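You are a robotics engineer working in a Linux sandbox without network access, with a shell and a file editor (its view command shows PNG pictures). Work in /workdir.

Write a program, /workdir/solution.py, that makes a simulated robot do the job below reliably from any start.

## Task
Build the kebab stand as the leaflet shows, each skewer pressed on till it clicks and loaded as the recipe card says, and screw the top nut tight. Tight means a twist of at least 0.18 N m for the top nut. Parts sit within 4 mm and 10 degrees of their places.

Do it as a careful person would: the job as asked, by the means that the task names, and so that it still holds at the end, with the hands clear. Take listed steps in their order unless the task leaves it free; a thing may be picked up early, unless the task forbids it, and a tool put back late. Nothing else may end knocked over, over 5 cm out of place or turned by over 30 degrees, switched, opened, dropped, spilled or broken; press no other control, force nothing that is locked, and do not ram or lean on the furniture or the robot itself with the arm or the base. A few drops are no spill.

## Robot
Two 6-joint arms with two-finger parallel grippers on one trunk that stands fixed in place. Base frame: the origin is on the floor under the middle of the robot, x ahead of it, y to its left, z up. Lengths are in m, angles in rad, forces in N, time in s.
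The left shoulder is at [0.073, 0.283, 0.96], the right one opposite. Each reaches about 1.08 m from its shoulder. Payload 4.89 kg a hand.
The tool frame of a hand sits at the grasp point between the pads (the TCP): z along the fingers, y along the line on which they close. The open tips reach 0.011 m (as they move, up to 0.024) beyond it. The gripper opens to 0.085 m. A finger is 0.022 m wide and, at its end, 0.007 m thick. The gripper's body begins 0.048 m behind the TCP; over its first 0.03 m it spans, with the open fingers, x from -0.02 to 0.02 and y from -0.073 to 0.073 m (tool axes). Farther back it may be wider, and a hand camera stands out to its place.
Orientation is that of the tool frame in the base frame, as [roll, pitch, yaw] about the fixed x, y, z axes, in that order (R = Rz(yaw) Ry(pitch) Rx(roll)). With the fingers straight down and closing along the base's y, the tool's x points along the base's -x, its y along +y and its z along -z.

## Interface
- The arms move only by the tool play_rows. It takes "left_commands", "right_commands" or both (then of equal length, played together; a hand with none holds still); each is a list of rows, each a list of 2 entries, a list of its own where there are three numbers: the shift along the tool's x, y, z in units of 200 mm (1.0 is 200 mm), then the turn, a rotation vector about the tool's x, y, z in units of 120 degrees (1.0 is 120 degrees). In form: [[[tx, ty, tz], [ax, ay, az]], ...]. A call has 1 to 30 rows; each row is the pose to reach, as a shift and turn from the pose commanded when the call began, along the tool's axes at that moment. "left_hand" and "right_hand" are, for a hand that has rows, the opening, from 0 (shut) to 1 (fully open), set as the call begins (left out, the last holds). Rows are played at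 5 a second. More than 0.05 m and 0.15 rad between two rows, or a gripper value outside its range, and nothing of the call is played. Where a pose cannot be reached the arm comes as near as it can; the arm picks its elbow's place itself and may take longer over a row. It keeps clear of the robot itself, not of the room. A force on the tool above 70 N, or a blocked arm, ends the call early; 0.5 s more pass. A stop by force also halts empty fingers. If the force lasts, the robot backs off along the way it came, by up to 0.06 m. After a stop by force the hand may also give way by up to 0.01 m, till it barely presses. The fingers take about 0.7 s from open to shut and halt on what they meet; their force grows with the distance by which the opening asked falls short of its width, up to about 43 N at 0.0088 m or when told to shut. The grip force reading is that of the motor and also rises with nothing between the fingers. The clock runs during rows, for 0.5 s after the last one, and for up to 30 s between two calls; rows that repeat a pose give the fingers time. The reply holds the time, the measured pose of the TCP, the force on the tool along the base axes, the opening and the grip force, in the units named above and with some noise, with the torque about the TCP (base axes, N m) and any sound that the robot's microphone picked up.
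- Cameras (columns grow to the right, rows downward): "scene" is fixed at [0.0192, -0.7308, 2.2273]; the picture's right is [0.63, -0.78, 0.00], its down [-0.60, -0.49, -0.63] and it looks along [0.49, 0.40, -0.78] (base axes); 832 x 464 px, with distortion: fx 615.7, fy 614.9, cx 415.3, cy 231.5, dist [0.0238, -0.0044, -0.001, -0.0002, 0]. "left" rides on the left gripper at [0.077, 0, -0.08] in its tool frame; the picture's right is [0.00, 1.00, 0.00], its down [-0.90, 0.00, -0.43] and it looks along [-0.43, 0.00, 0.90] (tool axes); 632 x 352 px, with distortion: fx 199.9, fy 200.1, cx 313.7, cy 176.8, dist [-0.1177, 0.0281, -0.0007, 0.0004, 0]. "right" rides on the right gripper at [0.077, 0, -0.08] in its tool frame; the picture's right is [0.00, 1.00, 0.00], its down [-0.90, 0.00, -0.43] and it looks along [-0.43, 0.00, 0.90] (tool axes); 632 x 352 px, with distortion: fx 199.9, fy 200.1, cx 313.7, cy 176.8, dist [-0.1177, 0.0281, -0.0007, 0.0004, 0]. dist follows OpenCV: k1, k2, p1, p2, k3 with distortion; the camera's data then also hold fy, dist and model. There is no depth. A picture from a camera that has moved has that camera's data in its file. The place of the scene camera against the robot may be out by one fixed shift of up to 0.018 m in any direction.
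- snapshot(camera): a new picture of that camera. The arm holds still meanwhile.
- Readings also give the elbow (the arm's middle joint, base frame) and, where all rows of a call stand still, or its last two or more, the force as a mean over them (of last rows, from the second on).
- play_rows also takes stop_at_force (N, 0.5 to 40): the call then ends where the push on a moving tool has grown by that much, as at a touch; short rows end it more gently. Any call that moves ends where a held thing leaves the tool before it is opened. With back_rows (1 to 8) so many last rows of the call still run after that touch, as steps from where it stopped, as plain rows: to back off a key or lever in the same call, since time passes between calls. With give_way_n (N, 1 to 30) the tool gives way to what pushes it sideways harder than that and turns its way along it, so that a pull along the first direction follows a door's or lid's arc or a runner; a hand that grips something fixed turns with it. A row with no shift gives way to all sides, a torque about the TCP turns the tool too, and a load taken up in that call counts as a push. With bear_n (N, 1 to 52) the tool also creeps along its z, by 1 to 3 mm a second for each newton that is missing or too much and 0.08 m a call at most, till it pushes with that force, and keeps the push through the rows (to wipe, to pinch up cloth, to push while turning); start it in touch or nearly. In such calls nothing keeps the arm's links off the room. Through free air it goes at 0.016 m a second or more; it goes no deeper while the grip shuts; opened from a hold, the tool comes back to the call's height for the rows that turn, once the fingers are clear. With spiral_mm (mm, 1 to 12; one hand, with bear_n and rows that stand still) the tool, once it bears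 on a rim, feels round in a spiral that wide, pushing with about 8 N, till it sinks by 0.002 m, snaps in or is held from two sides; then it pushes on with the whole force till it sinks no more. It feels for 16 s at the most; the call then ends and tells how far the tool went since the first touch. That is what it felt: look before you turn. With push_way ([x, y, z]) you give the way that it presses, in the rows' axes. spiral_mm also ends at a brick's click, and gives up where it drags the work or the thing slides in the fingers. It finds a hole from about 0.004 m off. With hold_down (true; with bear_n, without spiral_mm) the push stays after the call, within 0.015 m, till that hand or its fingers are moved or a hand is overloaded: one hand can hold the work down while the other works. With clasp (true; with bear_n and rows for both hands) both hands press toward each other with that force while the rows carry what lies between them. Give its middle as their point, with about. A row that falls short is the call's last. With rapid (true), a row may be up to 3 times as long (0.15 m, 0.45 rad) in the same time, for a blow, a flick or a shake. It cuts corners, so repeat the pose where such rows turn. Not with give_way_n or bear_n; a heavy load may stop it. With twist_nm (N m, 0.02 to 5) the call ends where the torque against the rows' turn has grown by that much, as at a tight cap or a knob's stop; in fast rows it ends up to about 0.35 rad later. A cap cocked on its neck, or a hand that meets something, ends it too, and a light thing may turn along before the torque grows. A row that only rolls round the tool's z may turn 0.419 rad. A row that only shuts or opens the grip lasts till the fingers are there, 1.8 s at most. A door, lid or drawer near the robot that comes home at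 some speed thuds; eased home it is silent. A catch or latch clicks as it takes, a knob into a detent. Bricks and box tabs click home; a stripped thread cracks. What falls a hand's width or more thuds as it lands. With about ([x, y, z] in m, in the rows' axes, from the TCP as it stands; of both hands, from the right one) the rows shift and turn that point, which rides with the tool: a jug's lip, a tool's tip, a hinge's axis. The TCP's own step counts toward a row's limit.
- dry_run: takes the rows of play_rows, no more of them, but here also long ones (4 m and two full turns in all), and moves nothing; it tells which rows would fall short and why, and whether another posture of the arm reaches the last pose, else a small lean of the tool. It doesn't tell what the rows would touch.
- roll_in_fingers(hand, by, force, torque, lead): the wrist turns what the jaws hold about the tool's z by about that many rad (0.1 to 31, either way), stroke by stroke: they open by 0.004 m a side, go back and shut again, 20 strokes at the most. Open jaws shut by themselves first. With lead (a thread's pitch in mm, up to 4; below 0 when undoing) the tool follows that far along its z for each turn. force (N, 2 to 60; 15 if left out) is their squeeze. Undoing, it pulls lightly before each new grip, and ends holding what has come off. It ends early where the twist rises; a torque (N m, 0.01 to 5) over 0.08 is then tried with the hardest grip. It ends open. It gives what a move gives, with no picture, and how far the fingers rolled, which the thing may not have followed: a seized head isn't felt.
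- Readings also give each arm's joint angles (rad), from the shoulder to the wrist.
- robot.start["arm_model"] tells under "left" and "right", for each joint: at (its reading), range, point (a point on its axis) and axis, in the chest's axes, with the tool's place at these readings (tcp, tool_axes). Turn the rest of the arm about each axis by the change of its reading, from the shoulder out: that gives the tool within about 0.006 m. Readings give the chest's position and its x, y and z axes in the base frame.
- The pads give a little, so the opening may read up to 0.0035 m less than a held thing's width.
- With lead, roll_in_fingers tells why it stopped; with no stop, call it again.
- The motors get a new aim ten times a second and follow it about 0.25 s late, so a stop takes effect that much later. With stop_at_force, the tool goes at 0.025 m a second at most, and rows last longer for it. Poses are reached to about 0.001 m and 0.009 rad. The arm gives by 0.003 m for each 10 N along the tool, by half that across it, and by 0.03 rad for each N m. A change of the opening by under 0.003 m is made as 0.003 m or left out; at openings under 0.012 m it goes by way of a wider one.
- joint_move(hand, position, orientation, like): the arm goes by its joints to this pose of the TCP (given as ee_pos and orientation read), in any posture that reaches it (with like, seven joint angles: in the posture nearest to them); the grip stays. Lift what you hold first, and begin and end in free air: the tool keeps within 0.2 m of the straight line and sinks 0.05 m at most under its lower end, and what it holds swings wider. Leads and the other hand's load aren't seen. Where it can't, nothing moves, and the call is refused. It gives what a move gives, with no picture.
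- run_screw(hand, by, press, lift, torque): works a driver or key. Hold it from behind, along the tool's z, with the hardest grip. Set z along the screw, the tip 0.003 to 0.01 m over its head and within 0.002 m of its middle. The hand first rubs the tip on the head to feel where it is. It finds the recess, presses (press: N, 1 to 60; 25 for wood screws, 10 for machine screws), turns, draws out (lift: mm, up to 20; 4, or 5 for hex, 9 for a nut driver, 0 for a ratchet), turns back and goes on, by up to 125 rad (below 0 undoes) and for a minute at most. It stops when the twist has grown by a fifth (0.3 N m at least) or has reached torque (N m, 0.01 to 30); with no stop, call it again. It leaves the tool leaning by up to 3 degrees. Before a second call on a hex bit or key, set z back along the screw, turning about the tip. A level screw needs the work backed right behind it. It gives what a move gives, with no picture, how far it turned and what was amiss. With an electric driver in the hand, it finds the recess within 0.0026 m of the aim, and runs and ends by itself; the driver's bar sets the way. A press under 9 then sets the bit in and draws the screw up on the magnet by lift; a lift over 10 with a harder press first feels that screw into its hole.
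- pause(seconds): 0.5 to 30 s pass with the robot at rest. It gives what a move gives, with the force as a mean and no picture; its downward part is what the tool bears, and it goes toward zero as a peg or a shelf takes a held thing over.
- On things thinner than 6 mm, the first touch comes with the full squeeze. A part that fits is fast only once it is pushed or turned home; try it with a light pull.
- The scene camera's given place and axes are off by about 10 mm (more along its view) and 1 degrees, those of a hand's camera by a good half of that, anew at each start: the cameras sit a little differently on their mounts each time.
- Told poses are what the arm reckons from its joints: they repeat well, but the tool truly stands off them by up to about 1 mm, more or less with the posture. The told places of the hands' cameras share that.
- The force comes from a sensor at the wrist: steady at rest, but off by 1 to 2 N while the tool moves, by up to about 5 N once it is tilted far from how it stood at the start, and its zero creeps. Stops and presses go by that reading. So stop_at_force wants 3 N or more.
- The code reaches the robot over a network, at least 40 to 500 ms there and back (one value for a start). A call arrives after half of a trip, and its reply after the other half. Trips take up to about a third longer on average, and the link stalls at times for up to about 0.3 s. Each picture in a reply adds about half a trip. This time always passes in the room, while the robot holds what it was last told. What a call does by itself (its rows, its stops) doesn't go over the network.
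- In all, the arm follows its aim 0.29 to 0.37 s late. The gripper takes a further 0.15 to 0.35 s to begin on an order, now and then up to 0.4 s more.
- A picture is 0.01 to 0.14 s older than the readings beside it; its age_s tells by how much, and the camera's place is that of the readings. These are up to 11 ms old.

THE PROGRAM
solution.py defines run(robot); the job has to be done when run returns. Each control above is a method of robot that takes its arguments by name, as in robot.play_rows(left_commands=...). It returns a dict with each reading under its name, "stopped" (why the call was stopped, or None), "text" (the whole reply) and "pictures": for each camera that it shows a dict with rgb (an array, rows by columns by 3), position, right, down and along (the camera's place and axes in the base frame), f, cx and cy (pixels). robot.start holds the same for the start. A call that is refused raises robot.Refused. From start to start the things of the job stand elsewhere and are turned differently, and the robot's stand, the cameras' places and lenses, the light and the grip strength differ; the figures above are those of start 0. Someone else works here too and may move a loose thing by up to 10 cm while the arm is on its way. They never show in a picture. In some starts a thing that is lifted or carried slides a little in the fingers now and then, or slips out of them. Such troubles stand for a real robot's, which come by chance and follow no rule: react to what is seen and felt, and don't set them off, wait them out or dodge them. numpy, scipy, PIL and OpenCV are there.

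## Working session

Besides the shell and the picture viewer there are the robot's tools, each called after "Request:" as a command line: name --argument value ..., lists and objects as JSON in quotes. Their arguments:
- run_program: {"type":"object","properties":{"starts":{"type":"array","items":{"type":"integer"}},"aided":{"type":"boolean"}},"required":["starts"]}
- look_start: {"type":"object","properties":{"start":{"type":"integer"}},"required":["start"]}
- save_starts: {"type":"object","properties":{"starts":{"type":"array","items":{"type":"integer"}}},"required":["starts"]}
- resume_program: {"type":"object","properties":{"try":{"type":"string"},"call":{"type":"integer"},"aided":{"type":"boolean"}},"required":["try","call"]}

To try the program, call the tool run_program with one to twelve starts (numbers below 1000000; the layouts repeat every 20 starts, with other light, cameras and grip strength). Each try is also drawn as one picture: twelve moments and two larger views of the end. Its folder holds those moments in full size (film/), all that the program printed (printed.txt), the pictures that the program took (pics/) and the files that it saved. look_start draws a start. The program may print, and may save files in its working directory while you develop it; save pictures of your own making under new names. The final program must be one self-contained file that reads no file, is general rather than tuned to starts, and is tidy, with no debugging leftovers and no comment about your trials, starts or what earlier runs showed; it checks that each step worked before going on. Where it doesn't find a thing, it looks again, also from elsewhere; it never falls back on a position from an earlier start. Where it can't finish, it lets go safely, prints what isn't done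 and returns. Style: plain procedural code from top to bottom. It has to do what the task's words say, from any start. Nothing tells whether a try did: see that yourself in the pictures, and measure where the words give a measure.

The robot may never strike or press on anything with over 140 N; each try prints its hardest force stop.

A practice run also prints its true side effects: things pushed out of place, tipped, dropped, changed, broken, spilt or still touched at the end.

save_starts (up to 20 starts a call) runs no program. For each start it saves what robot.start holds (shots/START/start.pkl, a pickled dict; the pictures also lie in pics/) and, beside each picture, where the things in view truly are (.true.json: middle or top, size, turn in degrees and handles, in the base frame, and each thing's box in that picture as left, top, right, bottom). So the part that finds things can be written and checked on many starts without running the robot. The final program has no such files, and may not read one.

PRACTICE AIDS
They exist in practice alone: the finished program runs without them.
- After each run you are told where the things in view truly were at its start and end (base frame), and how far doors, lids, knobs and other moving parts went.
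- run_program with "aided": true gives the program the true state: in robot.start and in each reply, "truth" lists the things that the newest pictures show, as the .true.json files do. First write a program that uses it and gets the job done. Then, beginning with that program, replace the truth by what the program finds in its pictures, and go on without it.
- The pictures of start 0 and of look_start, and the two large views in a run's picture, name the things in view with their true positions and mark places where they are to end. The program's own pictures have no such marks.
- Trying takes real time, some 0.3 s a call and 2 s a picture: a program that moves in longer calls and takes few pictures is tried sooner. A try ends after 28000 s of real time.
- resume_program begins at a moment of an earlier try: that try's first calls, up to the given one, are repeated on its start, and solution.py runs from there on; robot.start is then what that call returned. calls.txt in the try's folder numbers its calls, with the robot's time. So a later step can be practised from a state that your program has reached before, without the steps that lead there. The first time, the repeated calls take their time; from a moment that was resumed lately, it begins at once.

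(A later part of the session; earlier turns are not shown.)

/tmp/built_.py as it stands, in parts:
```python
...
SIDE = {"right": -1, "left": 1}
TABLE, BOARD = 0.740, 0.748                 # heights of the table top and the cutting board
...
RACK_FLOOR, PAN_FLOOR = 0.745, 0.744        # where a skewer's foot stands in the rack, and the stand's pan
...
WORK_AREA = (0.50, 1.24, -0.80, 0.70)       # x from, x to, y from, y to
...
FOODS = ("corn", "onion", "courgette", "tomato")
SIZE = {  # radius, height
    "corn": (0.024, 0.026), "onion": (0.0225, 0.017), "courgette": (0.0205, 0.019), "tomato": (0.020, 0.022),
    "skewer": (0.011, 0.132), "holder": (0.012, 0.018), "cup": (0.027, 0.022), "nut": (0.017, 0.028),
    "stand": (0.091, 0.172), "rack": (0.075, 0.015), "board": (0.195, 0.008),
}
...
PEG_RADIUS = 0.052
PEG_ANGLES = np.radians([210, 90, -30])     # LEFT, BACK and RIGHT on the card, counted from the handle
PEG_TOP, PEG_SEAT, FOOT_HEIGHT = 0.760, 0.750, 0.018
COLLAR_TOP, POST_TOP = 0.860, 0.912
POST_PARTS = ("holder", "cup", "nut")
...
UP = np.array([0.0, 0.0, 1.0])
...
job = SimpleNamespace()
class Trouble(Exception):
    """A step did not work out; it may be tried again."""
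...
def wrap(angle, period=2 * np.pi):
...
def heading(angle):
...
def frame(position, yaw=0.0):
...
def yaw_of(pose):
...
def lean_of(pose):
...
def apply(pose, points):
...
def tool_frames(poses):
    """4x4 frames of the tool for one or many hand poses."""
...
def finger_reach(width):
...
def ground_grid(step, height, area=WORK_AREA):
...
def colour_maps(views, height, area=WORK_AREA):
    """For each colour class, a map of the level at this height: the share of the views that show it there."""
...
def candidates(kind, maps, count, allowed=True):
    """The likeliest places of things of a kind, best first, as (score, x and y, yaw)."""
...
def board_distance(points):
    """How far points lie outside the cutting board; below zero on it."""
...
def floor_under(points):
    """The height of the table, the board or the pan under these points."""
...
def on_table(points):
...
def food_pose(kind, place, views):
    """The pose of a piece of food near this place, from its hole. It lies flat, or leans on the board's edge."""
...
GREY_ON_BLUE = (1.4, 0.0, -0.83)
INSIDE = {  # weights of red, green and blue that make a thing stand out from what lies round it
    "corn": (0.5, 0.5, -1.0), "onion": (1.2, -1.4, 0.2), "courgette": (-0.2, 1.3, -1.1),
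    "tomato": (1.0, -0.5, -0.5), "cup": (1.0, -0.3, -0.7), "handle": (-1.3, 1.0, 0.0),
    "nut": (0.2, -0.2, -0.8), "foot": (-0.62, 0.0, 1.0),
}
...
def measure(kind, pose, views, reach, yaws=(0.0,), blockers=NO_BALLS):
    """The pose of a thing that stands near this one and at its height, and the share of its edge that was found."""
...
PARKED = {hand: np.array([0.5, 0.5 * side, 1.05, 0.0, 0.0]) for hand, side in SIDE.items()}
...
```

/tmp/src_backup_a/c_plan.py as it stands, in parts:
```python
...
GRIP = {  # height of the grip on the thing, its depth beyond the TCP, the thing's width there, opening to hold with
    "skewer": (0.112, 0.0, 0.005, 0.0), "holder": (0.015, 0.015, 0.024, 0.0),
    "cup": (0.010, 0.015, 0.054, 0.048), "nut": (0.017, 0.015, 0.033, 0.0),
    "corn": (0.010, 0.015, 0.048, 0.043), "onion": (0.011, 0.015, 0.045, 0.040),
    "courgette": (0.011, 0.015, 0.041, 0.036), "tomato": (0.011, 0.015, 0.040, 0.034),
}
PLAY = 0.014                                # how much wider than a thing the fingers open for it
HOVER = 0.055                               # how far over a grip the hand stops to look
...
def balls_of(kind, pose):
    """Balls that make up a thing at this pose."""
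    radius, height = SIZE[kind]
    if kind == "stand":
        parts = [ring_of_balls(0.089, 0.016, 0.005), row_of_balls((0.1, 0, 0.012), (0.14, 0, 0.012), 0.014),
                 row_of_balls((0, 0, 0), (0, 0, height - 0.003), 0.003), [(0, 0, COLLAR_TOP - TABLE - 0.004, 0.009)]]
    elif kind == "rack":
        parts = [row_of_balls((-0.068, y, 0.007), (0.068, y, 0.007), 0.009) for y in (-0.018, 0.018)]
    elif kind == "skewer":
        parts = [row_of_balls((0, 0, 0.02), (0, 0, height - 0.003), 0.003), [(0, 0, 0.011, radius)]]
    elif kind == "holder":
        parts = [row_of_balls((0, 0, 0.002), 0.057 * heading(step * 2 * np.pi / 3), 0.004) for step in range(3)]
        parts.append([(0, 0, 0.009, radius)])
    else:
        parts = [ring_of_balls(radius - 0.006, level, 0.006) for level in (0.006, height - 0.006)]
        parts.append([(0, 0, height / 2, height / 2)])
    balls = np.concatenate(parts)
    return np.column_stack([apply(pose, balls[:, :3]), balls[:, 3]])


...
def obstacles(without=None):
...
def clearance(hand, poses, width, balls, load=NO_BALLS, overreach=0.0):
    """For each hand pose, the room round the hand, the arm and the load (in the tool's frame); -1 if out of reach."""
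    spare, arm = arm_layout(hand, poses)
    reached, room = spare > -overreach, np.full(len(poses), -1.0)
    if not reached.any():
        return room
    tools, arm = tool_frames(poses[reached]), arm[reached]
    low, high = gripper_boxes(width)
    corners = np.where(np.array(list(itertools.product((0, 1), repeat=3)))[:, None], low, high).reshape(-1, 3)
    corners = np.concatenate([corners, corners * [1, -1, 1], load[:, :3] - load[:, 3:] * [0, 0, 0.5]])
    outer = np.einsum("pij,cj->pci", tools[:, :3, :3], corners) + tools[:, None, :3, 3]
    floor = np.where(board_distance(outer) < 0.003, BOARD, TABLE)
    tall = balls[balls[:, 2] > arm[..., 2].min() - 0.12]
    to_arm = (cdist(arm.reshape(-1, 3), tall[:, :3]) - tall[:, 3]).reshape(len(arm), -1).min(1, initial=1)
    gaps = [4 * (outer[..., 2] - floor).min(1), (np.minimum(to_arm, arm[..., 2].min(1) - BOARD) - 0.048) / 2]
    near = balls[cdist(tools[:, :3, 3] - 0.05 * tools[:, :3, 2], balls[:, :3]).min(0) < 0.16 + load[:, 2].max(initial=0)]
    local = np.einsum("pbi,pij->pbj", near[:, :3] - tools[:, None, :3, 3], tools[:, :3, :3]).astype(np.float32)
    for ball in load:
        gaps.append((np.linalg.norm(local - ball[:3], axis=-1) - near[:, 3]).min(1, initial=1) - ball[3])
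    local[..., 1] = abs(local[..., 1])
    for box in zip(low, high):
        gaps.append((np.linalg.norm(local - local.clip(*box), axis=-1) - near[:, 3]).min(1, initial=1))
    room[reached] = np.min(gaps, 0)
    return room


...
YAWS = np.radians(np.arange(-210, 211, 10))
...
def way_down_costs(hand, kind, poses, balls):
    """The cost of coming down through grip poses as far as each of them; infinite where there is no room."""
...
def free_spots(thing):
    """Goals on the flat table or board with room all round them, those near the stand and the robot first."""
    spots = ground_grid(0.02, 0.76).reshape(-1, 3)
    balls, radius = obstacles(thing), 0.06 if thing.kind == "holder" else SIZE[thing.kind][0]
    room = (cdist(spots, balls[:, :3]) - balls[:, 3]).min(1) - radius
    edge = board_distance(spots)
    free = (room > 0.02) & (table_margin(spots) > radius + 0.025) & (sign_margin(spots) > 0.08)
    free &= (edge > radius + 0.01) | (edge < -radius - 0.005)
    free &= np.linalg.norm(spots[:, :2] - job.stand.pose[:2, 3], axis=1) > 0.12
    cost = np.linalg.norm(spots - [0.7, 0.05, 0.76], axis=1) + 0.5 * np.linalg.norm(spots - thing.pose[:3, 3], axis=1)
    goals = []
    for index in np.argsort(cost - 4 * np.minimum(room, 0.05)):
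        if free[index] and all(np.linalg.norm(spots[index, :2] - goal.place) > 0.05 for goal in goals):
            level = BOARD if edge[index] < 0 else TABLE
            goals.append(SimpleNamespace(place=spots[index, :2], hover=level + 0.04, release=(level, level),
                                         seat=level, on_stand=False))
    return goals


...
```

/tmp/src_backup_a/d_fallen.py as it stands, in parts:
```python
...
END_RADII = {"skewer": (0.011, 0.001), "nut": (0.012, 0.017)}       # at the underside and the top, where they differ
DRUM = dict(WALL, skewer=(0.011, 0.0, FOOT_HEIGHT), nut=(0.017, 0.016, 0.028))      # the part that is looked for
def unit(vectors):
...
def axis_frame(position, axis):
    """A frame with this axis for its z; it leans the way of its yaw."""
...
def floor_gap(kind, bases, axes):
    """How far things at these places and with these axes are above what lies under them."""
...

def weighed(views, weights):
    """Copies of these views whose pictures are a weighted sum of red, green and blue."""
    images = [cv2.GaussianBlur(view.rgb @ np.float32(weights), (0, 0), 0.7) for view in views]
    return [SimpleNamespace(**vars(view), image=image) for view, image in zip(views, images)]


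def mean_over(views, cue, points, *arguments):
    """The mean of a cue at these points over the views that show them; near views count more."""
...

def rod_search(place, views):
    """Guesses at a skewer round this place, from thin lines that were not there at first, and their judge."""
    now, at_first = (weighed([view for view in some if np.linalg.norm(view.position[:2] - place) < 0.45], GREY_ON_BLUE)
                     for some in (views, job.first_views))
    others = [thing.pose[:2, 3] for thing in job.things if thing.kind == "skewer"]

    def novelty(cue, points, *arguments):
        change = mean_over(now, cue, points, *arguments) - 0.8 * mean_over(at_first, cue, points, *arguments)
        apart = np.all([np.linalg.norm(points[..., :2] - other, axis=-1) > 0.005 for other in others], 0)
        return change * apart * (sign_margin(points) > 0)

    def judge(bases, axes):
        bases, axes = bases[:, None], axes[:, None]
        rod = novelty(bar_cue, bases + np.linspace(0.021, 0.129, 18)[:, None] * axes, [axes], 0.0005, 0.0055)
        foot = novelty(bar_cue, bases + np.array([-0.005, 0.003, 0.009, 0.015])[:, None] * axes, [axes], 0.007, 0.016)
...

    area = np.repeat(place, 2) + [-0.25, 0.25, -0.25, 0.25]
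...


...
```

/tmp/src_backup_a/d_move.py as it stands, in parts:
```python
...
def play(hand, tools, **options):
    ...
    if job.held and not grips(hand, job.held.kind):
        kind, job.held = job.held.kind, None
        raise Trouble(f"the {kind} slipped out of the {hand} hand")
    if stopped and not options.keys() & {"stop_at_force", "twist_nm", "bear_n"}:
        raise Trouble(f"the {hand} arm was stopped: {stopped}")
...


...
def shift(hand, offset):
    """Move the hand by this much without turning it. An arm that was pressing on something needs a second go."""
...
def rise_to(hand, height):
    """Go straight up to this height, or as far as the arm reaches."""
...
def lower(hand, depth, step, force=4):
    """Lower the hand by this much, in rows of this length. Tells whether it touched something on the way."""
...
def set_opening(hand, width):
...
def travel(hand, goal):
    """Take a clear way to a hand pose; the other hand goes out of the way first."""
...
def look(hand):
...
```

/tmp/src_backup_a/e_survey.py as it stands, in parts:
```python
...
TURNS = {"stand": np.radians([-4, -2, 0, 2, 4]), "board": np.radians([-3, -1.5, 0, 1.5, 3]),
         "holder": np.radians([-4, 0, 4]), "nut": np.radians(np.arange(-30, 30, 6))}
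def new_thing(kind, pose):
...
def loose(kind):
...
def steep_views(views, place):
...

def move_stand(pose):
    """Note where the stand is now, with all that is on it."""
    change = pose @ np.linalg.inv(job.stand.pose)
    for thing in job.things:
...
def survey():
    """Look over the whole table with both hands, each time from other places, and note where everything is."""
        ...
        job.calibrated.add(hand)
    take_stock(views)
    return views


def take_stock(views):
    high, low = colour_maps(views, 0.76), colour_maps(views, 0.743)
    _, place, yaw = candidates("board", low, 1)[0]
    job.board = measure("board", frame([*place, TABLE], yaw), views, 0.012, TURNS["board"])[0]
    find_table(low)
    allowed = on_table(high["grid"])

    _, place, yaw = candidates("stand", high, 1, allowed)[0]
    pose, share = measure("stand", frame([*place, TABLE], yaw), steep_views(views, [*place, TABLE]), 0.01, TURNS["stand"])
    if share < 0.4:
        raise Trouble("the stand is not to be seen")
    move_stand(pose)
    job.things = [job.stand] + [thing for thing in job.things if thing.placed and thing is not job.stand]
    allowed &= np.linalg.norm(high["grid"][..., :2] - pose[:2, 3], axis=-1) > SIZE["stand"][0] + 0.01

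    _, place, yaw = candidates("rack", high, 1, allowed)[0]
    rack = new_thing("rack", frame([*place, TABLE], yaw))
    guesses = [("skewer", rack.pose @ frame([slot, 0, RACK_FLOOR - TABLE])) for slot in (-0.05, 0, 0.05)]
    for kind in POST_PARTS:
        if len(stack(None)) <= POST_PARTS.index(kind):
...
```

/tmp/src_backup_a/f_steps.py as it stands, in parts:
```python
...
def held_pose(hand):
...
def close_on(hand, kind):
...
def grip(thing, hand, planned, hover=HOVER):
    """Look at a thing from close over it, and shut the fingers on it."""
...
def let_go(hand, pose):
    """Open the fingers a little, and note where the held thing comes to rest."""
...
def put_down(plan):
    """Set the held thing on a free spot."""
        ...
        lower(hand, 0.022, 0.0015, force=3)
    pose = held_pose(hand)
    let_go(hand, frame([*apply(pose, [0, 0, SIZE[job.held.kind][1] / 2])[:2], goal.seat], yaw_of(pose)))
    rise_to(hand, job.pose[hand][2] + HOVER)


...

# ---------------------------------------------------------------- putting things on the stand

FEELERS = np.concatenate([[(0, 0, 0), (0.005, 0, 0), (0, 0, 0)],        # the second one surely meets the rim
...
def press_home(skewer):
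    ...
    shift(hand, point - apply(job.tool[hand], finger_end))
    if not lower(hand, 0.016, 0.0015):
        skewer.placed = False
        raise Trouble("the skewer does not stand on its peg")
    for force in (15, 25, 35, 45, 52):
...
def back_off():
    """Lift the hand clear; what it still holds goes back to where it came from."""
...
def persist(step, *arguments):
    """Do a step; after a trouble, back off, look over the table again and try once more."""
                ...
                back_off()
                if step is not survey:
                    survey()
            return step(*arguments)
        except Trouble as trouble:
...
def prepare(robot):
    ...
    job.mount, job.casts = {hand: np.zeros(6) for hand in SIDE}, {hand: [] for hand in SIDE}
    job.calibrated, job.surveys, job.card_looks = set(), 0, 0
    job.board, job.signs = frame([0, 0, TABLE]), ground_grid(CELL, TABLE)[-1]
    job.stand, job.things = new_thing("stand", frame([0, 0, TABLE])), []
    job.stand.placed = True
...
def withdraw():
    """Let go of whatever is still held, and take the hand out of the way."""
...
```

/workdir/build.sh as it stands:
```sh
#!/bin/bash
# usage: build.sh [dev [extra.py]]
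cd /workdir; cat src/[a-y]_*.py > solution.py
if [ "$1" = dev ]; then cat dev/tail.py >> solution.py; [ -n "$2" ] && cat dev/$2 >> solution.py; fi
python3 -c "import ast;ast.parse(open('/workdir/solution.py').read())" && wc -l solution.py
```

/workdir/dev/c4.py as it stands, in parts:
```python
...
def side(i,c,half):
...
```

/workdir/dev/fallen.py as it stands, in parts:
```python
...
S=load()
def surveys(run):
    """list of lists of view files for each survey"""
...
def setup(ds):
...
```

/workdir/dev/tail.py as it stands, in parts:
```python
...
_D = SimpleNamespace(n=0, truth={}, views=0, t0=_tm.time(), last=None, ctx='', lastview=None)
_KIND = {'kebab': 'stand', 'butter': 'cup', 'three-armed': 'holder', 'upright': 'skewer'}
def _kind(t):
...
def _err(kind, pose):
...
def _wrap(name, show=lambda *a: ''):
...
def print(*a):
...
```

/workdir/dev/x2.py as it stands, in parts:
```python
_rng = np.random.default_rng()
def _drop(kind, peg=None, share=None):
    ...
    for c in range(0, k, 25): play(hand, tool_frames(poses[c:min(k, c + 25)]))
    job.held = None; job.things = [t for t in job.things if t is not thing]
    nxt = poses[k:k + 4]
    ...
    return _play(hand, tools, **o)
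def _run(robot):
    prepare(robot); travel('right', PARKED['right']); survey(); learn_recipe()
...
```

```bash
cd /workdir; python3 - <<'E'
import re
def sub(path, a, b, n=1):
    s=open(path).read(); assert s.count(a)>=1, (path,a); open(path,'w').write(s.replace(a,b) if n==0 else s.replace(a,b,n))
# planning basics
sub('src/c_plan.py', '''(0, 0, height - 0.003), 0.003), [(0, 0, COLLAR_TOP - TABLE - 0.004, 0.009)]]
''', '''(0, 0, height - 0.003), 0.003), [(0, 0, COLLAR_TOP - TABLE - 0.004, 0.009)],
                 np.insert(PEG_RADIUS * heading(PEG_ANGLES) + (PEG_TOP - TABLE - 0.005) * UP, 3, 0.005, 1)]
''')
sub('src/c_plan.py', '''    floor = np.where(board_distance(outer) < 0.003, BOARD, TABLE)
''', '')
sub('src/c_plan.py', '''4 * (outer[..., 2] - floor).min(1)''', '''4 * (outer[..., 2] - floor_under(outer)).min(1)''')
sub('src/c_plan.py', '''0.06 if thing.kind == "holder" else SIZE[thing.kind][0]''', '''0.06 if thing.kind in ("holder", "skewer") else SIZE[thing.kind][0]''')
sub('src/c_plan.py', '''(edge < -radius - 0.005)
''', '''(edge < -radius - 0.005) & (thing.kind != "skewer")
''')
s=open('src/d_fallen.py').read()
i=s.index('def rod_search'); 
s=s[:i]+'''def rod_search(area, views):
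    """Guesses at a skewer in this area, from thin lines that were not there at first, and their judge."""
    now, at_first = weighed(views, GREY_ON_BLUE), weighed(job.first_views, GREY_ON_BLUE)
    others = [thing.pose[:2, 3] for thing in job.things if thing.kind in ("skewer", "stand")]

    def novelty(cue, points, *arguments):
        change = mean_over(now, cue, points, *arguments) - 0.8 * mean_over(at_first, cue, points, *arguments)
        apart = np.all([np.linalg.norm(points[..., :2] - other, axis=-1) > 0.005 for other in others], 0)
        return change * apart * on_table(points)

    def judge(bases, axes):
        bases, axes = bases[:, None], axes[:, None]
        rod = novelty(bar_cue, bases + np.linspace(0.021, 0.129, 18)[:, None] * axes, [axes], 0.0005, 0.0055)
        foot = novelty(bar_cue, bases + np.array([-0.005, 0.003, 0.009, 0.015])[:, None] * axes, [axes], 0.007, 0.016)
        foot = foot @ [-0.15, 0.35, 0.3, 0.35] + novelty(drum_cue, bases, axes, "skewer")[:, 0]
        return np.sqrt(rod.clip(0) + 0.01).mean(1) ** 2 * (0.6 + foot) * (axes[:, 0, 2] > -0.35)

    grid = np.array([ground_grid(0.003, TABLE + height, area) for height in 0.004 + 0.0012 * np.arange(9) ** 2])
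    ways = [*heading(np.arange(4) * np.pi / 4), UP]
    shown = np.array([novelty(bar_cue, level, ways, 0.0005, 0.0055) for level in grid])
    peaks = shown == ndimage.maximum_filter(shown, (1, 3, 3))
    seeds = grid[peaks][np.argsort(-shown[peaks])[:170]]
    first, second = np.nonzero(abs(cdist(seeds, seeds) - 0.06) < 0.04)
    axes = unit(seeds[second] - seeds[first])
    return seeds[first] - np.random.uniform(0.015, 0.06, (len(first), 1)) * axes, axes, judge


def lump_search(kind, area, views):
    """Guesses at a piece of food, the cup or the nut in this area, from where its colour shows, and their judge."""
    maps, views = colour_maps(views, 0.76, area), weighed(views, INSIDE[kind])
    others = [thing.pose[:2, 3] for thing in job.things if thing.kind in (FOODS if kind == "nut" else [kind])]

    def apart(points):
        return np.all([np.linalg.norm(points[..., :2] - other, axis=-1) > 0.025 for other in others], 0)

    def judge(bases, axes):
        square = np.cos(2 * np.arccos(axes[:, 2].clip(-1, 1))) ** 40
        return mean_over(views, drum_cue, bases[:, None], axes[:, None], kind)[:, 0] * (1 + 0.2 * square) * apart(bases)

    places = [place for _, place, _ in candidates(kind, maps, 4, on_table(maps["grid"]) & apart(maps["grid"]))]
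    axes = unit(np.random.normal(size=(10000, 3)) * np.resize([(1, 1, 1), (1, 1, 0), (0, 0, 1), (1, 1, 1)], (10000, 3)))
    bases = np.repeat(np.insert(places, 2, TABLE, 1), 2500, 0) + np.random.uniform(-0.015, 0.015, (10000, 3))
    bases -= np.mean(DRUM[kind][1:]) * axes
    return bases - floor_gap(kind, bases, axes)[:, None] * UP, axes, judge


def find_fallen(kind, area, views):
    """The pose of a thing that lies anyhow in this area: guesses at it are improved by trial and error."""
    bases, axes, judge = rod_search(area, views) if kind == "skewer" else lump_search(kind, area, views)
    half, child = SIZE[kind][1] / 2, np.arange(30)[:, None, None]
    for spread in 0.003 * 0.85 ** np.arange(16):
        gap = floor_gap(kind, bases, axes)
        scores = judge(bases, axes) / (1 + np.maximum(20 * (gap - 0.002), -100 * (gap + 0.001)).clip(0))
        best = np.argsort(-scores)[:20]
        base, axis = bases[best[0]], axes[best[0]]
        noise = spread * (child > 0) * np.random.normal(size=(len(child), len(best), 7))
        middles = bases[best] + (half + 50 * half * noise[..., 6:]) * axes[best] + noise[..., :3] / 2
        axes = unit(np.where(child < 25, half, -half) * axes[best] + noise[..., 3:6] / 2)
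        bases, axes = (middles - half * axes).reshape(-1, 3), axes.reshape(-1, 3)
    job.score = scores.max()
    if scores.max() < (0.12 if kind == "skewer" else 0.4):
        raise Trouble(f"a {kind} is missing")
    if kind not in END_RADII and axis[2] < 0:
        base, axis = base + 2 * half * axis, -axis
    return axis_frame(base, axis)


def standing_pose(kind, place, views):
    """The pose of a thing that stands as it should near this place, on the table or the board; or None."""
    pose = food_pose(kind, place, views) if kind in FOODS else frame([*place, floor_under(place)])
    pose, share = measure(kind, pose, steep_views(views, pose[:3, 3]), 0.008, TURNS.get(kind, (0.0,)))
    return pose if share > 0.65 and floor_under(place) != PAN_FLOOR else None


# ---------------------------------------------------------------- choosing how to stand a fallen thing up

STATIONS = {"skewer": (0.04, 0.06, 0.085, 0.112), "nut": (0.017, 0.023)}        # where along it a thing may be held
STEEP_TILTS = np.radians(np.arange(-60, 61, 7.5))


def fallen_grips(hand, thing, balls):
    """Hand poses that have a fallen thing between the fingers' ends, and their costs."""
    kind, (height, _, width, _) = thing.kind, GRIP[thing.kind]
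    yaws = YAWS[::3] if abs(thing.pose[2, 2]) > 0.99 else yaw_of(thing.pose) + np.pi * np.arange(-1, 2)
    stations, yaws, tilts = np.array(list(itertools.product(STATIONS.get(kind, [height + 0.006]), yaws, STEEP_TILTS))).T
    poses = np.column_stack([apply(thing.pose, np.outer(stations, UP)), yaws, tilts])
    overlap = 0.011 * abs(np.sin(tilts)) + (finger_reach(width) - 0.015) * np.cos(tilts)
    lift = (floor_under(poses) + 0.002 + overlap - poses[:, 2]).clip(0)
    poses[:, :3] += np.outer(lift, UP) - 0.015 * tool_frames(poses)[:, :3, 2]
    costs = way_down_costs(hand, kind, poses + np.outer([HOVER, HOVER / 2, 0], [0, 0, 1, 0, 0])[:, None], balls)[-1]
    sound = (overlap - lift > 0.004) & (clearance(hand, poses, width + PLAY, balls_of(kind, thing.pose)) > 0.002)
    return poses, np.where(sound, costs + 100 * lift + 3 * stations, np.inf)


def plan_righting(thing):
    """The cheapest way to take a fallen thing and set it on a free spot: upright, or for a start on its side."""
    (radius, height), balls, options = SIZE[thing.kind], obstacles(thing), []
    for hand in SIDE:
        for pose, cost in zip(*fallen_grips(hand, thing, balls)):
            lean = np.arctan2(thing.pose[:3, 2] @ heading(pose[3]), thing.pose[2, 2])
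            for rest in (0, np.pi / 2, -np.pi / 2):
                tilt = pose[4] + wrap(lean - rest)
                if cost < np.inf and abs(tilt) < 1.1:
                    options.append((cost + pose[4] ** 2 + tilt ** 2 + 3 * abs(rest), hand, pose, tilt, rest))
    best, spots = SimpleNamespace(cost=np.inf), free_spots(thing)[:8]
    for (cost, hand, pose, tilt, rest), spot in itertools.product(sorted(options, key=lambda o: o[0])[:60], spots):
        if cost > best.cost:
            break
        bases = np.append(spot.place, spot.seat + radius * abs(np.sin(rest))) - height / 2 * np.sin(rest) * heading(YAWS)
        poses = np.column_stack(np.broadcast_arrays(0, 0, 0, YAWS, tilt))
        poses[:, :3] = bases - (tool_frames(poses) @ np.linalg.inv(tool_frames(pose)) @ thing.pose)[:, :3, 3]
        costs = way_down_costs(hand, thing.kind, poses + np.outer([0.04, 0], [0, 0, 1, 0, 0])[:, None], balls)[-1]
        costs += cost + 0.1 * abs(YAWS - pose[3]) + 0.05 * spots.index(spot)
        if costs.min() < best.cost:
            goal = SimpleNamespace(place=bases[costs.argmin(), :2], seat=bases[0, 2])
            best = SimpleNamespace(cost=costs.min(), hand=hand, grip=pose, yaw=YAWS[costs.argmin()], tilt=tilt, goal=goal)
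    if best.cost == np.inf:
        raise Trouble(f"no hand can get at the fallen {thing.kind}")
    return best
'''
s=s.replace('''    for (cost, hand, pose, tilt, rest), spot in itertools.product(sorted(options, key=lambda o: o[0])[:60], spots):''','''    options = sorted(options, key=lambda option: option[0])[:60]
    for (cost, hand, pose, tilt, rest), (rank, spot) in itertools.product(options, enumerate(spots)):''').replace('0.05 * spots.index(spot)','0.05 * rank')
open('src/d_fallen.py','w').write(s)

sub('src/d_move.py', '''        kind, job.held = job.held.kind, None
''', '''        kind, job.held = job.held.kind, None
        job.dropped.add(kind)
''')
sub('src/e_survey.py', '''    take_stock(views)
    return views
''', '''    take_stock(views)
    job.first_views = job.first_views or views
    return views


def look_round(thing):
    """Views of a thing from all the sides that one hand can get at, from low down where there is room."""
    middle, yaws = apply(thing.pose, [0, 0, SIZE[thing.kind][1] / 2]), np.radians(np.arange(-150, 151, 60))
    high = np.column_stack(np.broadcast_arrays(*(middle - 0.05 * heading(yaws)).T[:2], 0.97, yaws, 0))
    low = high - [0, 0, 0.97 - TABLE - SIZE[thing.kind][1] - 0.09, 0, 0]
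    rounds = {}
    for hand in sorted(SIDE, key=lambda hand: -SIDE[hand] * middle[1]):
        poses = np.where(clearance(hand, low, 0.085, obstacles())[:, None] > 0.025, low, high)
        rounds[hand] = poses[clearance(hand, poses, 0.085, obstacles()) > 0.012]
    hand, views = max(rounds, key=lambda hand: len(rounds[hand])), []
    set_opening(hand, 0.085)
    for pose in rounds[hand][::-1 if job.pose[hand][3] > 0 else 1]:
        travel(hand, pose)
        views.append(look(hand))
    if not views:
        raise Trouble(f"the fallen {thing.kind} is out of reach")
    return views
''')
sub('src/e_survey.py', '''    move_stand(pose)
    job.things = [job.stand]''', '''    move_stand(pose)
    guesses = [("skewer", thing.pose) for thing in loose("skewer") if thing.pose[2, 3] == TABLE]
    job.things = [job.stand]''')
sub('src/e_survey.py', '''    guesses = [("skewer", rack.pose''', '''    guesses += [("skewer", rack.pose''')
sub('src/f_steps.py', '''    pose = held_pose(hand)
    let_go(hand, frame([*apply(pose, [0, 0, SIZE[job.held.kind][1] / 2])[:2], goal.seat], yaw_of(pose)))
    rise_to(hand, job.pose[hand][2] + HOVER)
''', '''    pose, height = held_pose(hand), SIZE[job.held.kind][1]
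    let_go(hand, frame([*apply(pose, [0, 0, height / 2])[:2], goal.seat], yaw_of(pose)))
    rise_to(hand, max(job.pose[hand][2], goal.seat + height) + HOVER)
''')
sub('src/f_steps.py', '''# ---------------------------------------------------------------- putting things on the stand
''', '''# ---------------------------------------------------------------- standing fallen things up

def turn_up(thing):
    """Take a fallen thing, turn it upright or half way there, and set it on a free spot."""
    plan = plan_righting(thing)
    hand = plan.hand
    set_opening(hand, GRIP[thing.kind][2] + PLAY)
    travel(hand, plan.grip + [0, 0, HOVER, 0, 0])
    if lower(hand, job.pose[hand][2] - plan.grip[2], 0.002, force=3):
        shift(hand, 0.001 * UP)
    if job.pose[hand][2] > plan.grip[2] + 0.006:
        raise Trouble(f"the fingers met something on their way to the fallen {thing.kind}")
    close_on(hand, thing.kind)
    job.held, job.way_back, job.grasp = thing, plan, np.linalg.inv(job.tool[hand]) @ thing.pose
    shift(hand, HOVER * UP)
    put_down(plan)


def stand_up(thing):
    """Look at a thing from all round and turn it, till it is seen to stand as it should."""
    kind = thing.kind
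    for _ in range(4):
        job.things.append(thing)
        views = look_round(thing)
        job.things.pop()
        area = np.repeat(apply(thing.pose, [0, 0, SIZE[kind][1] / 2])[:2], 2) + 0.12 * np.array([-1, 1, -1, 1])
        thing.pose = find_fallen(kind, area, views)
        standing = standing_pose(kind, thing.pose[:2, 3], views) if lean_of(thing.pose) < 0.5 else None
        job.things.append(thing)
        if standing is not None:
            thing.pose = standing
            return
        turn_up(thing)
        job.things.pop()
    raise Trouble(f"the {kind} does not stay upright")


def recover(views):
    """See in the views of a survey that all things are there; find those that have fallen, and stand them up."""
    doubtful = [thing for kind in FOODS for thing in loose(kind) if standing_pose(kind, thing.pose[:2, 3], views) is None]
    doubtful += loose("nut") * ("nut" in job.dropped)
    job.things = [thing for thing in job.things if not any(thing is other for other in doubtful)]
    needed = ["skewer"] * 3 + sum(job.recipe, []) + ["cup", "nut"]
    for kind in dict.fromkeys(needed):
        while sum(thing.kind == kind for thing in job.things) < needed.count(kind):
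            stand_up(new_thing(kind, find_fallen(kind, WORK_AREA, views)))


# ---------------------------------------------------------------- putting things on the stand
''')
sub('src/f_steps.py', '''    if not lower(hand, 0.016, 0.0015):
        skewer.placed = False
''', '''    if not lower(hand, 0.016, 0.0015) or apply(job.tool[hand], finger_end)[2] < point[2] - 0.011:
        skewer.placed = False
''')
sub('src/f_steps.py', '''                if step is not survey:
                    survey()
''', '''                if step is not survey:
                    recover(survey())
''')
sub('src/f_steps.py', '''    job.calibrated, job.surveys, job.card_looks = set(), 0, 0
''', '''    job.calibrated, job.surveys, job.card_looks = set(), 0, 0
    job.recipe, job.first_views, job.dropped = [], None, set()
''')
E
./build.sh dev; cat dev/mock.py | head -60
```

```text
1878 solution.py
"""kinematic stand-in for the robot: finds plain coding errors only"""
import sys,os,pickle,numpy as np
from scipy.spatial.transform import Rotation as R
os.makedirs('/tmp/mock',exist_ok=True); os.chdir('/tmp/mock'); sys.path.insert(0,'/workdir'); import solution as S
s=int(sys.argv[1]); st=pickle.load(open('/workdir/shots/%d/start.pkl'%s,'rb'))
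sys.path.insert(0,'/workdir/dev'); L=pickle.load(open('/workdir/runs/%s_start%d/log.pkl'%('011' if s<10 else '012',s),'rb'))
class Robot:
    Refused=Exception
    def __init__(r): r.start=st; r.r=dict(st); r.yaw={'left':0,'right':0}; r.turned=0
    def snapshot(r,camera): return dict(pictures={camera:L[12]['pic']},truth=[])
    def play_rows(r,**k):
        h='left' if 'left_commands' in k else 'right'; rows=np.array(k[h+'_commands']); d=dict(r.r); d['stopped']=None; d['heard']=None
        assert len(rows)<=30,len(rows)
        P=np.r_[[np.zeros(3)],rows[:,0]*0.2]; Q=R.from_rotvec(np.r_[[np.zeros(3)],rows[:,1]*np.radians(120)])
        assert np.linalg.norm(np.diff(P,axis=0),axis=1).max()<0.05 and (Q[:-1].inv()*Q[1:]).magnitude().max()<0.15,'row too long'
        R0=R.from_euler('xyz',d[h+'_orientation']); p=d[h+'_ee_pos']+R0.apply(P[-1])
        for q in Q[1:]:
            M=(R0*q).as_matrix(); r.yaw[h]+=S.wrap(np.arctan2(-M[0,1],M[1,1])-r.yaw[h])
        J=S.job
        kind={0.005:'skewer',0.024:'holder',0.054:'cup',0.033:'nut'}.get(d[h+'_gripper_width']) if d[h+'_gripper_force']>9 else None
        if 'stop_at_force' in k and d[h+'_gripper_width']==0: d['stopped']='stopped: the force'
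        if 'stop_at_force' in k and kind:
            seat={'skewer':0.751,'holder':0.86,'cup':0.878,'nut':0.9065}[kind]; z=S.held_pose(h)[2,3]+p[2]-d[h+'_ee_pos'][2]
            if z<seat: p[2]+=seat-z; d['stopped']='stopped: the force'
        if 'twist_nm' in k:
            r.turned+=1
            if r.turned>10 and r.turned!=12: d['stopped']='stopped: twist'
        if 'bear_n' in k: d['heard']='snap'
        if h+'_hand' in k:
            w=k[h+'_hand']*0.085; k2={'width':S.GRIP[sys._getframe(5).f_locals['kind']][2]} if sys._getframe(5).f_code.co_name=='close_on' else {}
            d[h+'_gripper_width']=k2.get('width',w) if w<k2.get('width',0) else w; d[h+'_gripper_force']=10 if k2 else 0
        d[h+'_ee_pos']=p.round(4); d[h+'_orientation']=(R0*Q[-1]).as_euler('xyz'); d[h+'_joint angles']=[0]*6+[S.SIDE[h]*r.yaw[h]]; d['clock']+=0.2*len(rows)+0.7
        r.r=d; return d
def stock(views):
    J=S.job; J.things,J.signs,J.board,J.table=pickle.load(open('/tmp/world%d.pkl'%s,'rb'))
    for t in J.things: t.placed=t.kind=='stand'; t.peg=None
    J.stand=[t for t in J.things if t.placed][0]
S.take_stock=stock; S.shows=lambda *a:True; S.search_pose=lambda r,p,*a:p; S.calibrate=lambda *a:None; S._measure=lambda k,p,*a,**kw:(p,1.0)
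S.read_recipe=lambda v:[['corn','onion','courgette','tomato'],['onion','courgette','tomato','corn'],['courgette','tomato','corn','onion']]
for name in getattr(S,'MOCK_OFF',()): setattr(S,name,lambda *a,**k:None)
S.run(Robot()); os.system('rm -f /tmp/mock/*.pk; tail -%s /tmp/mock/log.txt | cut -c1-150'%(sys.argv[2] if len(sys.argv)>2 else 12))
```

```bash
cd /workdir; python3 - <<'E'
def sub(path, a, b, n=1):
    s=open(path).read(); assert s.count(a)>=1, (path,a); open(path,'w').write(s.replace(a,b) if n==0 else s.replace(a,b,n))
f='src/d_fallen.py'
sub(f,'def rod_search(area, views):','def rod_search(area, views, others):')
sub(f,'''    others = [thing.pose[:2, 3] for thing in job.things if thing.kind in ("skewer", "stand")]

''','''
''')
sub(f,'''        apart = np.all([np.linalg.norm(points[..., :2] - other, axis=-1) > 0.005 for other in others], 0)
        return change * apart * on_table(points)
''','''        return change * apart(points, others, 0.005) * on_table(points)
''')
sub(f,'def lump_search(kind, area, views):','def lump_search(kind, area, views, others):')
sub(f,'''    others = [thing.pose[:2, 3] for thing in job.things if thing.kind in (FOODS if kind == "nut" else [kind])]

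    def apart(points):
        return np.all([np.linalg.norm(points[..., :2] - other, axis=-1) > 0.025 for other in others], 0)

''','''
''')
sub(f,'''        return mean_over(views, drum_cue, bases[:, None], axes[:, None], kind)[:, 0] * (1 + 0.2 * square) * apart(bases)
''','''        shown = mean_over(views, drum_cue, bases[:, None], axes[:, None], kind)[:, 0]
        return shown * (1 + 0.2 * square) * apart(bases, others, 0.025)
''')
sub(f,'''    places = [place for _, place, _ in candidates(kind, maps, 4, on_table(maps["grid"]) & apart(maps["grid"]))]
''','''    allowed = on_table(maps["grid"]) & apart(maps["grid"], others, 0.025)
    places = [place for _, place, _ in candidates(kind, maps, 4, allowed)]
''')
sub(f,'''def weighed(views''','''def apart(points, things, distance):
    return np.all([np.linalg.norm(points[..., :2] - thing.pose[:2, 3], axis=-1) > distance for thing in things], 0)


def weighed(views''')
sub(f,'''def find_fallen(kind, area, views):''','''def find_fallen(thing, area, views):''')
sub(f,'''    bases, axes, judge = rod_search(area, views) if kind == "skewer" else lump_search(kind, area, views)
''','''    kind = thing.kind
    alike = {"skewer": ("skewer", "stand"), "nut": FOODS}.get(kind, (kind,))
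    others = [other for other in job.things if other.kind in alike and other is not thing]
    bases, axes, judge = rod_search(area, views, others) if kind == "skewer" else lump_search(kind, area, views, others)
''')
f='src/f_steps.py'
s=open(f).read(); i=s.index('def stand_up'); j=s.index('def recover')
s=s[:i]+'''def stand_up(thing):
    """Look at a thing from all round and turn it, till it is seen to stand as it should."""
    for _ in range(4):
        views, middle = look_round(thing), apply(thing.pose, [0, 0, SIZE[thing.kind][1] / 2])
        thing.pose = find_fallen(thing, np.repeat(middle[:2], 2) + [-0.12, 0.12, -0.12, 0.12], views)
        standing = standing_pose(thing.kind, thing.pose[:2, 3], views)
        if standing is not None and lean_of(thing.pose) < 0.5:
            thing.pose = standing
            return
        turn_up(thing)
    raise Trouble(f"the {thing.kind} does not stay upright")


'''+s[j:]
open(f,'w').write(s)
sub(f,'''            stand_up(new_thing(kind, find_fallen(kind, WORK_AREA, views)))
''','''            thing = new_thing(kind, None)
            thing.pose = find_fallen(thing, WORK_AREA, views)
            job.things.append(thing)
            stand_up(thing)
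''')
sub('src/e_survey.py','if thing.pose[2, 3] == TABLE]','if thing.pose[2, 3] < TABLE + 0.002]')

s=open('dev/tail.py').read()
i=s.index('_rng = np.random.default_rng()')
s=s[:i]+'''_find = find_fallen
def find_fallen(thing, area, views):
    t0 = _tm.time()
    try: p = _find(thing, area, views)
    except Trouble: print('  #%d FIND %s failed score %.2f' % (_D.n, thing.kind, job.score)); raise
    print('  #%d FIND %s views %d score %.2f mid %s lean %.0f az %.0f' % (_D.n, thing.kind, len(views), job.score, apply(p, [0, 0, SIZE[thing.kind][1] / 2]).round(3), np.degrees(lean_of(p)), np.degrees(np.arctan2(p[1, 2], p[0, 2]))), _err(thing.kind, p), '%.0fs' % (_tm.time() - t0))
    return p
_pr = plan_righting
def plan_righting(thing):
    t0 = _tm.time(); p = _pr(thing)
    print('  #%d RIGHTING %s %s yaw %.0f tilt %.0f -> yaw %.0f tilt %.0f at %s seat %.3f cost %.1f %.0fs' % (_D.n, p.hand, p.grip[:3].round(3), *np.degrees([p.grip[3], p.grip[4], p.yaw, p.tilt]), p.goal.place.round(3), p.goal.seat, p.cost, _tm.time() - t0))
    return p
_wrap('recover')
'''
s=s.replace("'top': 'nut', ","").replace("_KIND = {","_KIND = {'top': 'nut', ")
open('dev/tail.py','w').write(s)
open('dev/x3.py','w').write(open('dev/x2.py').read().split('def _run')[0].replace("job.held = None; job.things = [t for t in job.things if t is not thing]","job.held = None; job.dropped.add(kind)")+'''def _test(kinds):
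    def _run(robot):
        prepare(robot); travel('right', PARKED['right']); persist(survey); persist(learn_recipe); res = []
        for kind in kinds:
            try: _drop(kind, None if kind in POST_PARTS else int(_rng.integers(3)))
            except Trouble as e: print('Trouble', e)
            for attempt in range(3):
                try:
                    back_off(); recover(survey()); res.append(kind[:3] + str(attempt)); break
                except Trouble as e: print('Trouble', e)
            else:
                res.append(kind[:3] + 'FAIL'); break
        withdraw(); _D.res = ' '.join(res)
    return _run
def _verdict(robot): return _D.res
_run = _test(KINDS)
''')
E
sed -i 's/^_run = _test(KINDS)/_run = _test(["skewer", "nut", "corn"])/' dev/x3.py; ./build.sh dev x3.py
cd dev; cat > f1.py <<'E'
from fallen import *
import sys
for run,k in [a.split(':') for a in sys.argv[1:]]:
    sv=surveys(run); first=setup(sv[0])[0]; views,truth=setup(sv[int(k)]); S.job.first_views=first
    S.take_stock(views)
    for kind in ('skewer','nut'):
        if sum(t.kind==kind for t in S.job.things)==3: continue
        th=S.new_thing(kind,None); t0=time.time()
        try: th.pose=S.find_fallen(th,S.WORK_AREA,views)
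        except S.Trouble as e: print(e,S.job.score); continue
        print(run,kind,'%.2f'%S.job.score,S.apply(th.pose,[0,0,S.SIZE[kind][1]/2]),np.degrees(S.lean_of(th.pose)),time.time()-t0); t0=time.time()
        S.job.things=[t for t in S.job.things if t.kind!='nut' or kind!='nut']+[th]
        try: p=S.plan_righting(th); print('   ',p,time.time()-t0)
        except S.Trouble as e: print(e)
E
OMP_NUM_THREADS=1 timeout 550 python3 f1.py 034_start1013:2 034_start1003:2
```

```text
1878 solution.py
034_start1013 skewer 0.22 [ 0.8679 -0.1757  0.8073] 26.437175359428554 105.75341749191284
    namespace(cost=np.float64(0.8750696870237705), hand='right', grip=array([ 0.8552, -0.1844,  0.7985,  0.5978,  0.2618]), yaw=np.float64(0.5235987755982988), tilt=np.float64(0.7232151427482931), goal=namespace(place=array([ 0.82, -0.6 ]), seat=np.float64(0.74))) 0.22730040550231934
034_start1013 nut 0.56 [ 0.9363 -0.5488  0.7531] 0.13254597060957474 4.629008531570435
    namespace(cost=np.float64(0.05100267770685811), hand='right', grip=array([ 0.9362, -0.5488,  0.7711,  0.    ,  0.    ]), yaw=np.float64(0.0), tilt=np.float64(-0.001636370024812539), goal=namespace(place=array([ 0.78, -0.04]), seat=np.float64(0.74))) 0.6753287315368652
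034_start1003 nut 0.61 [ 0.6086 -0.6955  0.7534] 179.17421000015574 3.0680596828460693
    namespace(cost=np.float64(6.854927196758499), hand='right', grip=array([ 0.6178, -0.6956,  0.7669,  0.    , -0.6545]), yaw=np.float64(0.0), tilt=np.float64(0.9136693346217301), goal=namespace(place=array([0.686, 0.04 ]), seat=np.float64(0.765))) 1.015289306640625Traceback (most recent call last):
  File "<stdin>", line 67, in <module>
ValueError: substring not found
sed: can't read dev/x3.py: No such file or directory
cat: dev/x3.py: No such file or directory
```

```bash
cd /workdir; python3 - <<'E'
s=open('dev/tail.py').read()
s=s+'''_find = find_fallen
def find_fallen(thing, area, views):
    t0 = _tm.time()
    try: p = _find(thing, area, views)
    except Trouble: print('  #%d FIND %s failed score %.2f' % (_D.n, thing.kind, job.score)); raise
    print('  #%d FIND %s views %d score %.2f mid %s lean %.0f az %.0f' % (_D.n, thing.kind, len(views), job.score, apply(p, [0, 0, SIZE[thing.kind][1] / 2]).round(3), np.degrees(lean_of(p)), np.degrees(np.arctan2(p[1, 2], p[0, 2]))), _err(thing.kind, p), '%.0fs' % (_tm.time() - t0))
    return p
_pr = plan_righting
def plan_righting(thing):
    t0 = _tm.time(); p = _pr(thing)
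    print('  #%d RIGHTING %s %s yaw %.0f tilt %.0f -> yaw %.0f tilt %.0f at %s seat %.3f cost %.1f %.0fs' % (_D.n, p.hand, p.grip[:3].round(3), *np.degrees([p.grip[3], p.grip[4], p.yaw, p.tilt]), p.goal.place.round(3), p.goal.seat, p.cost, _tm.time() - t0))
    return p
_wrap('recover')
'''
s=s.replace("_KIND = {","_KIND = {'top': 'nut', ")
open('dev/tail.py','w').write(s)
open('dev/x3.py','w').write(open('dev/x2.py').read().split('def _run')[0].replace("job.held = None; job.things = [t for t in job.things if t is not thing]","job.held = None; job.dropped.add(kind)")+'''def _test(kinds):
    def _run(robot):
        prepare(robot); travel('right', PARKED['right']); persist(survey); persist(learn_recipe); res = []
        for kind in kinds:
            try: _drop(kind, None if kind in POST_PARTS else int(_rng.integers(3)))
            except Trouble as e: print('Trouble', e)
            for attempt in range(3):
                try:
                    back_off(); recover(survey()); res.append(kind[:3] + str(attempt)); break
                except Trouble as e: print('Trouble', e)
            else:
                res.append(kind[:3] + 'FAIL'); break
        withdraw(); _D.res = ' '.join(res)
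    return _run
def _verdict(robot): return _D.res
_run = _test(["skewer", "nut", "corn"])
''')
E
./build.sh dev x3.py; cat dev/ctx.sh; tail -5 dev/x3.py
```

```text
1929 solution.py
#!/bin/bash
# ctx.sh run pattern before after
grep -m${5:-1} -B${3:-10} -A${4:-0} "$2" /workdir/runs/$1/log.txt | sed 's/STOP  the force on the tool changed.*/STOP/; s/ Tz [-0-9.]*//' | cut -c1-${W:-135}; echo
                res.append(kind[:3] + 'FAIL'); break
        withdraw(); _D.res = ' '.join(res)
    return _run
def _verdict(robot): return _D.res
_run = _test(["skewer", "nut", "corn"])
```

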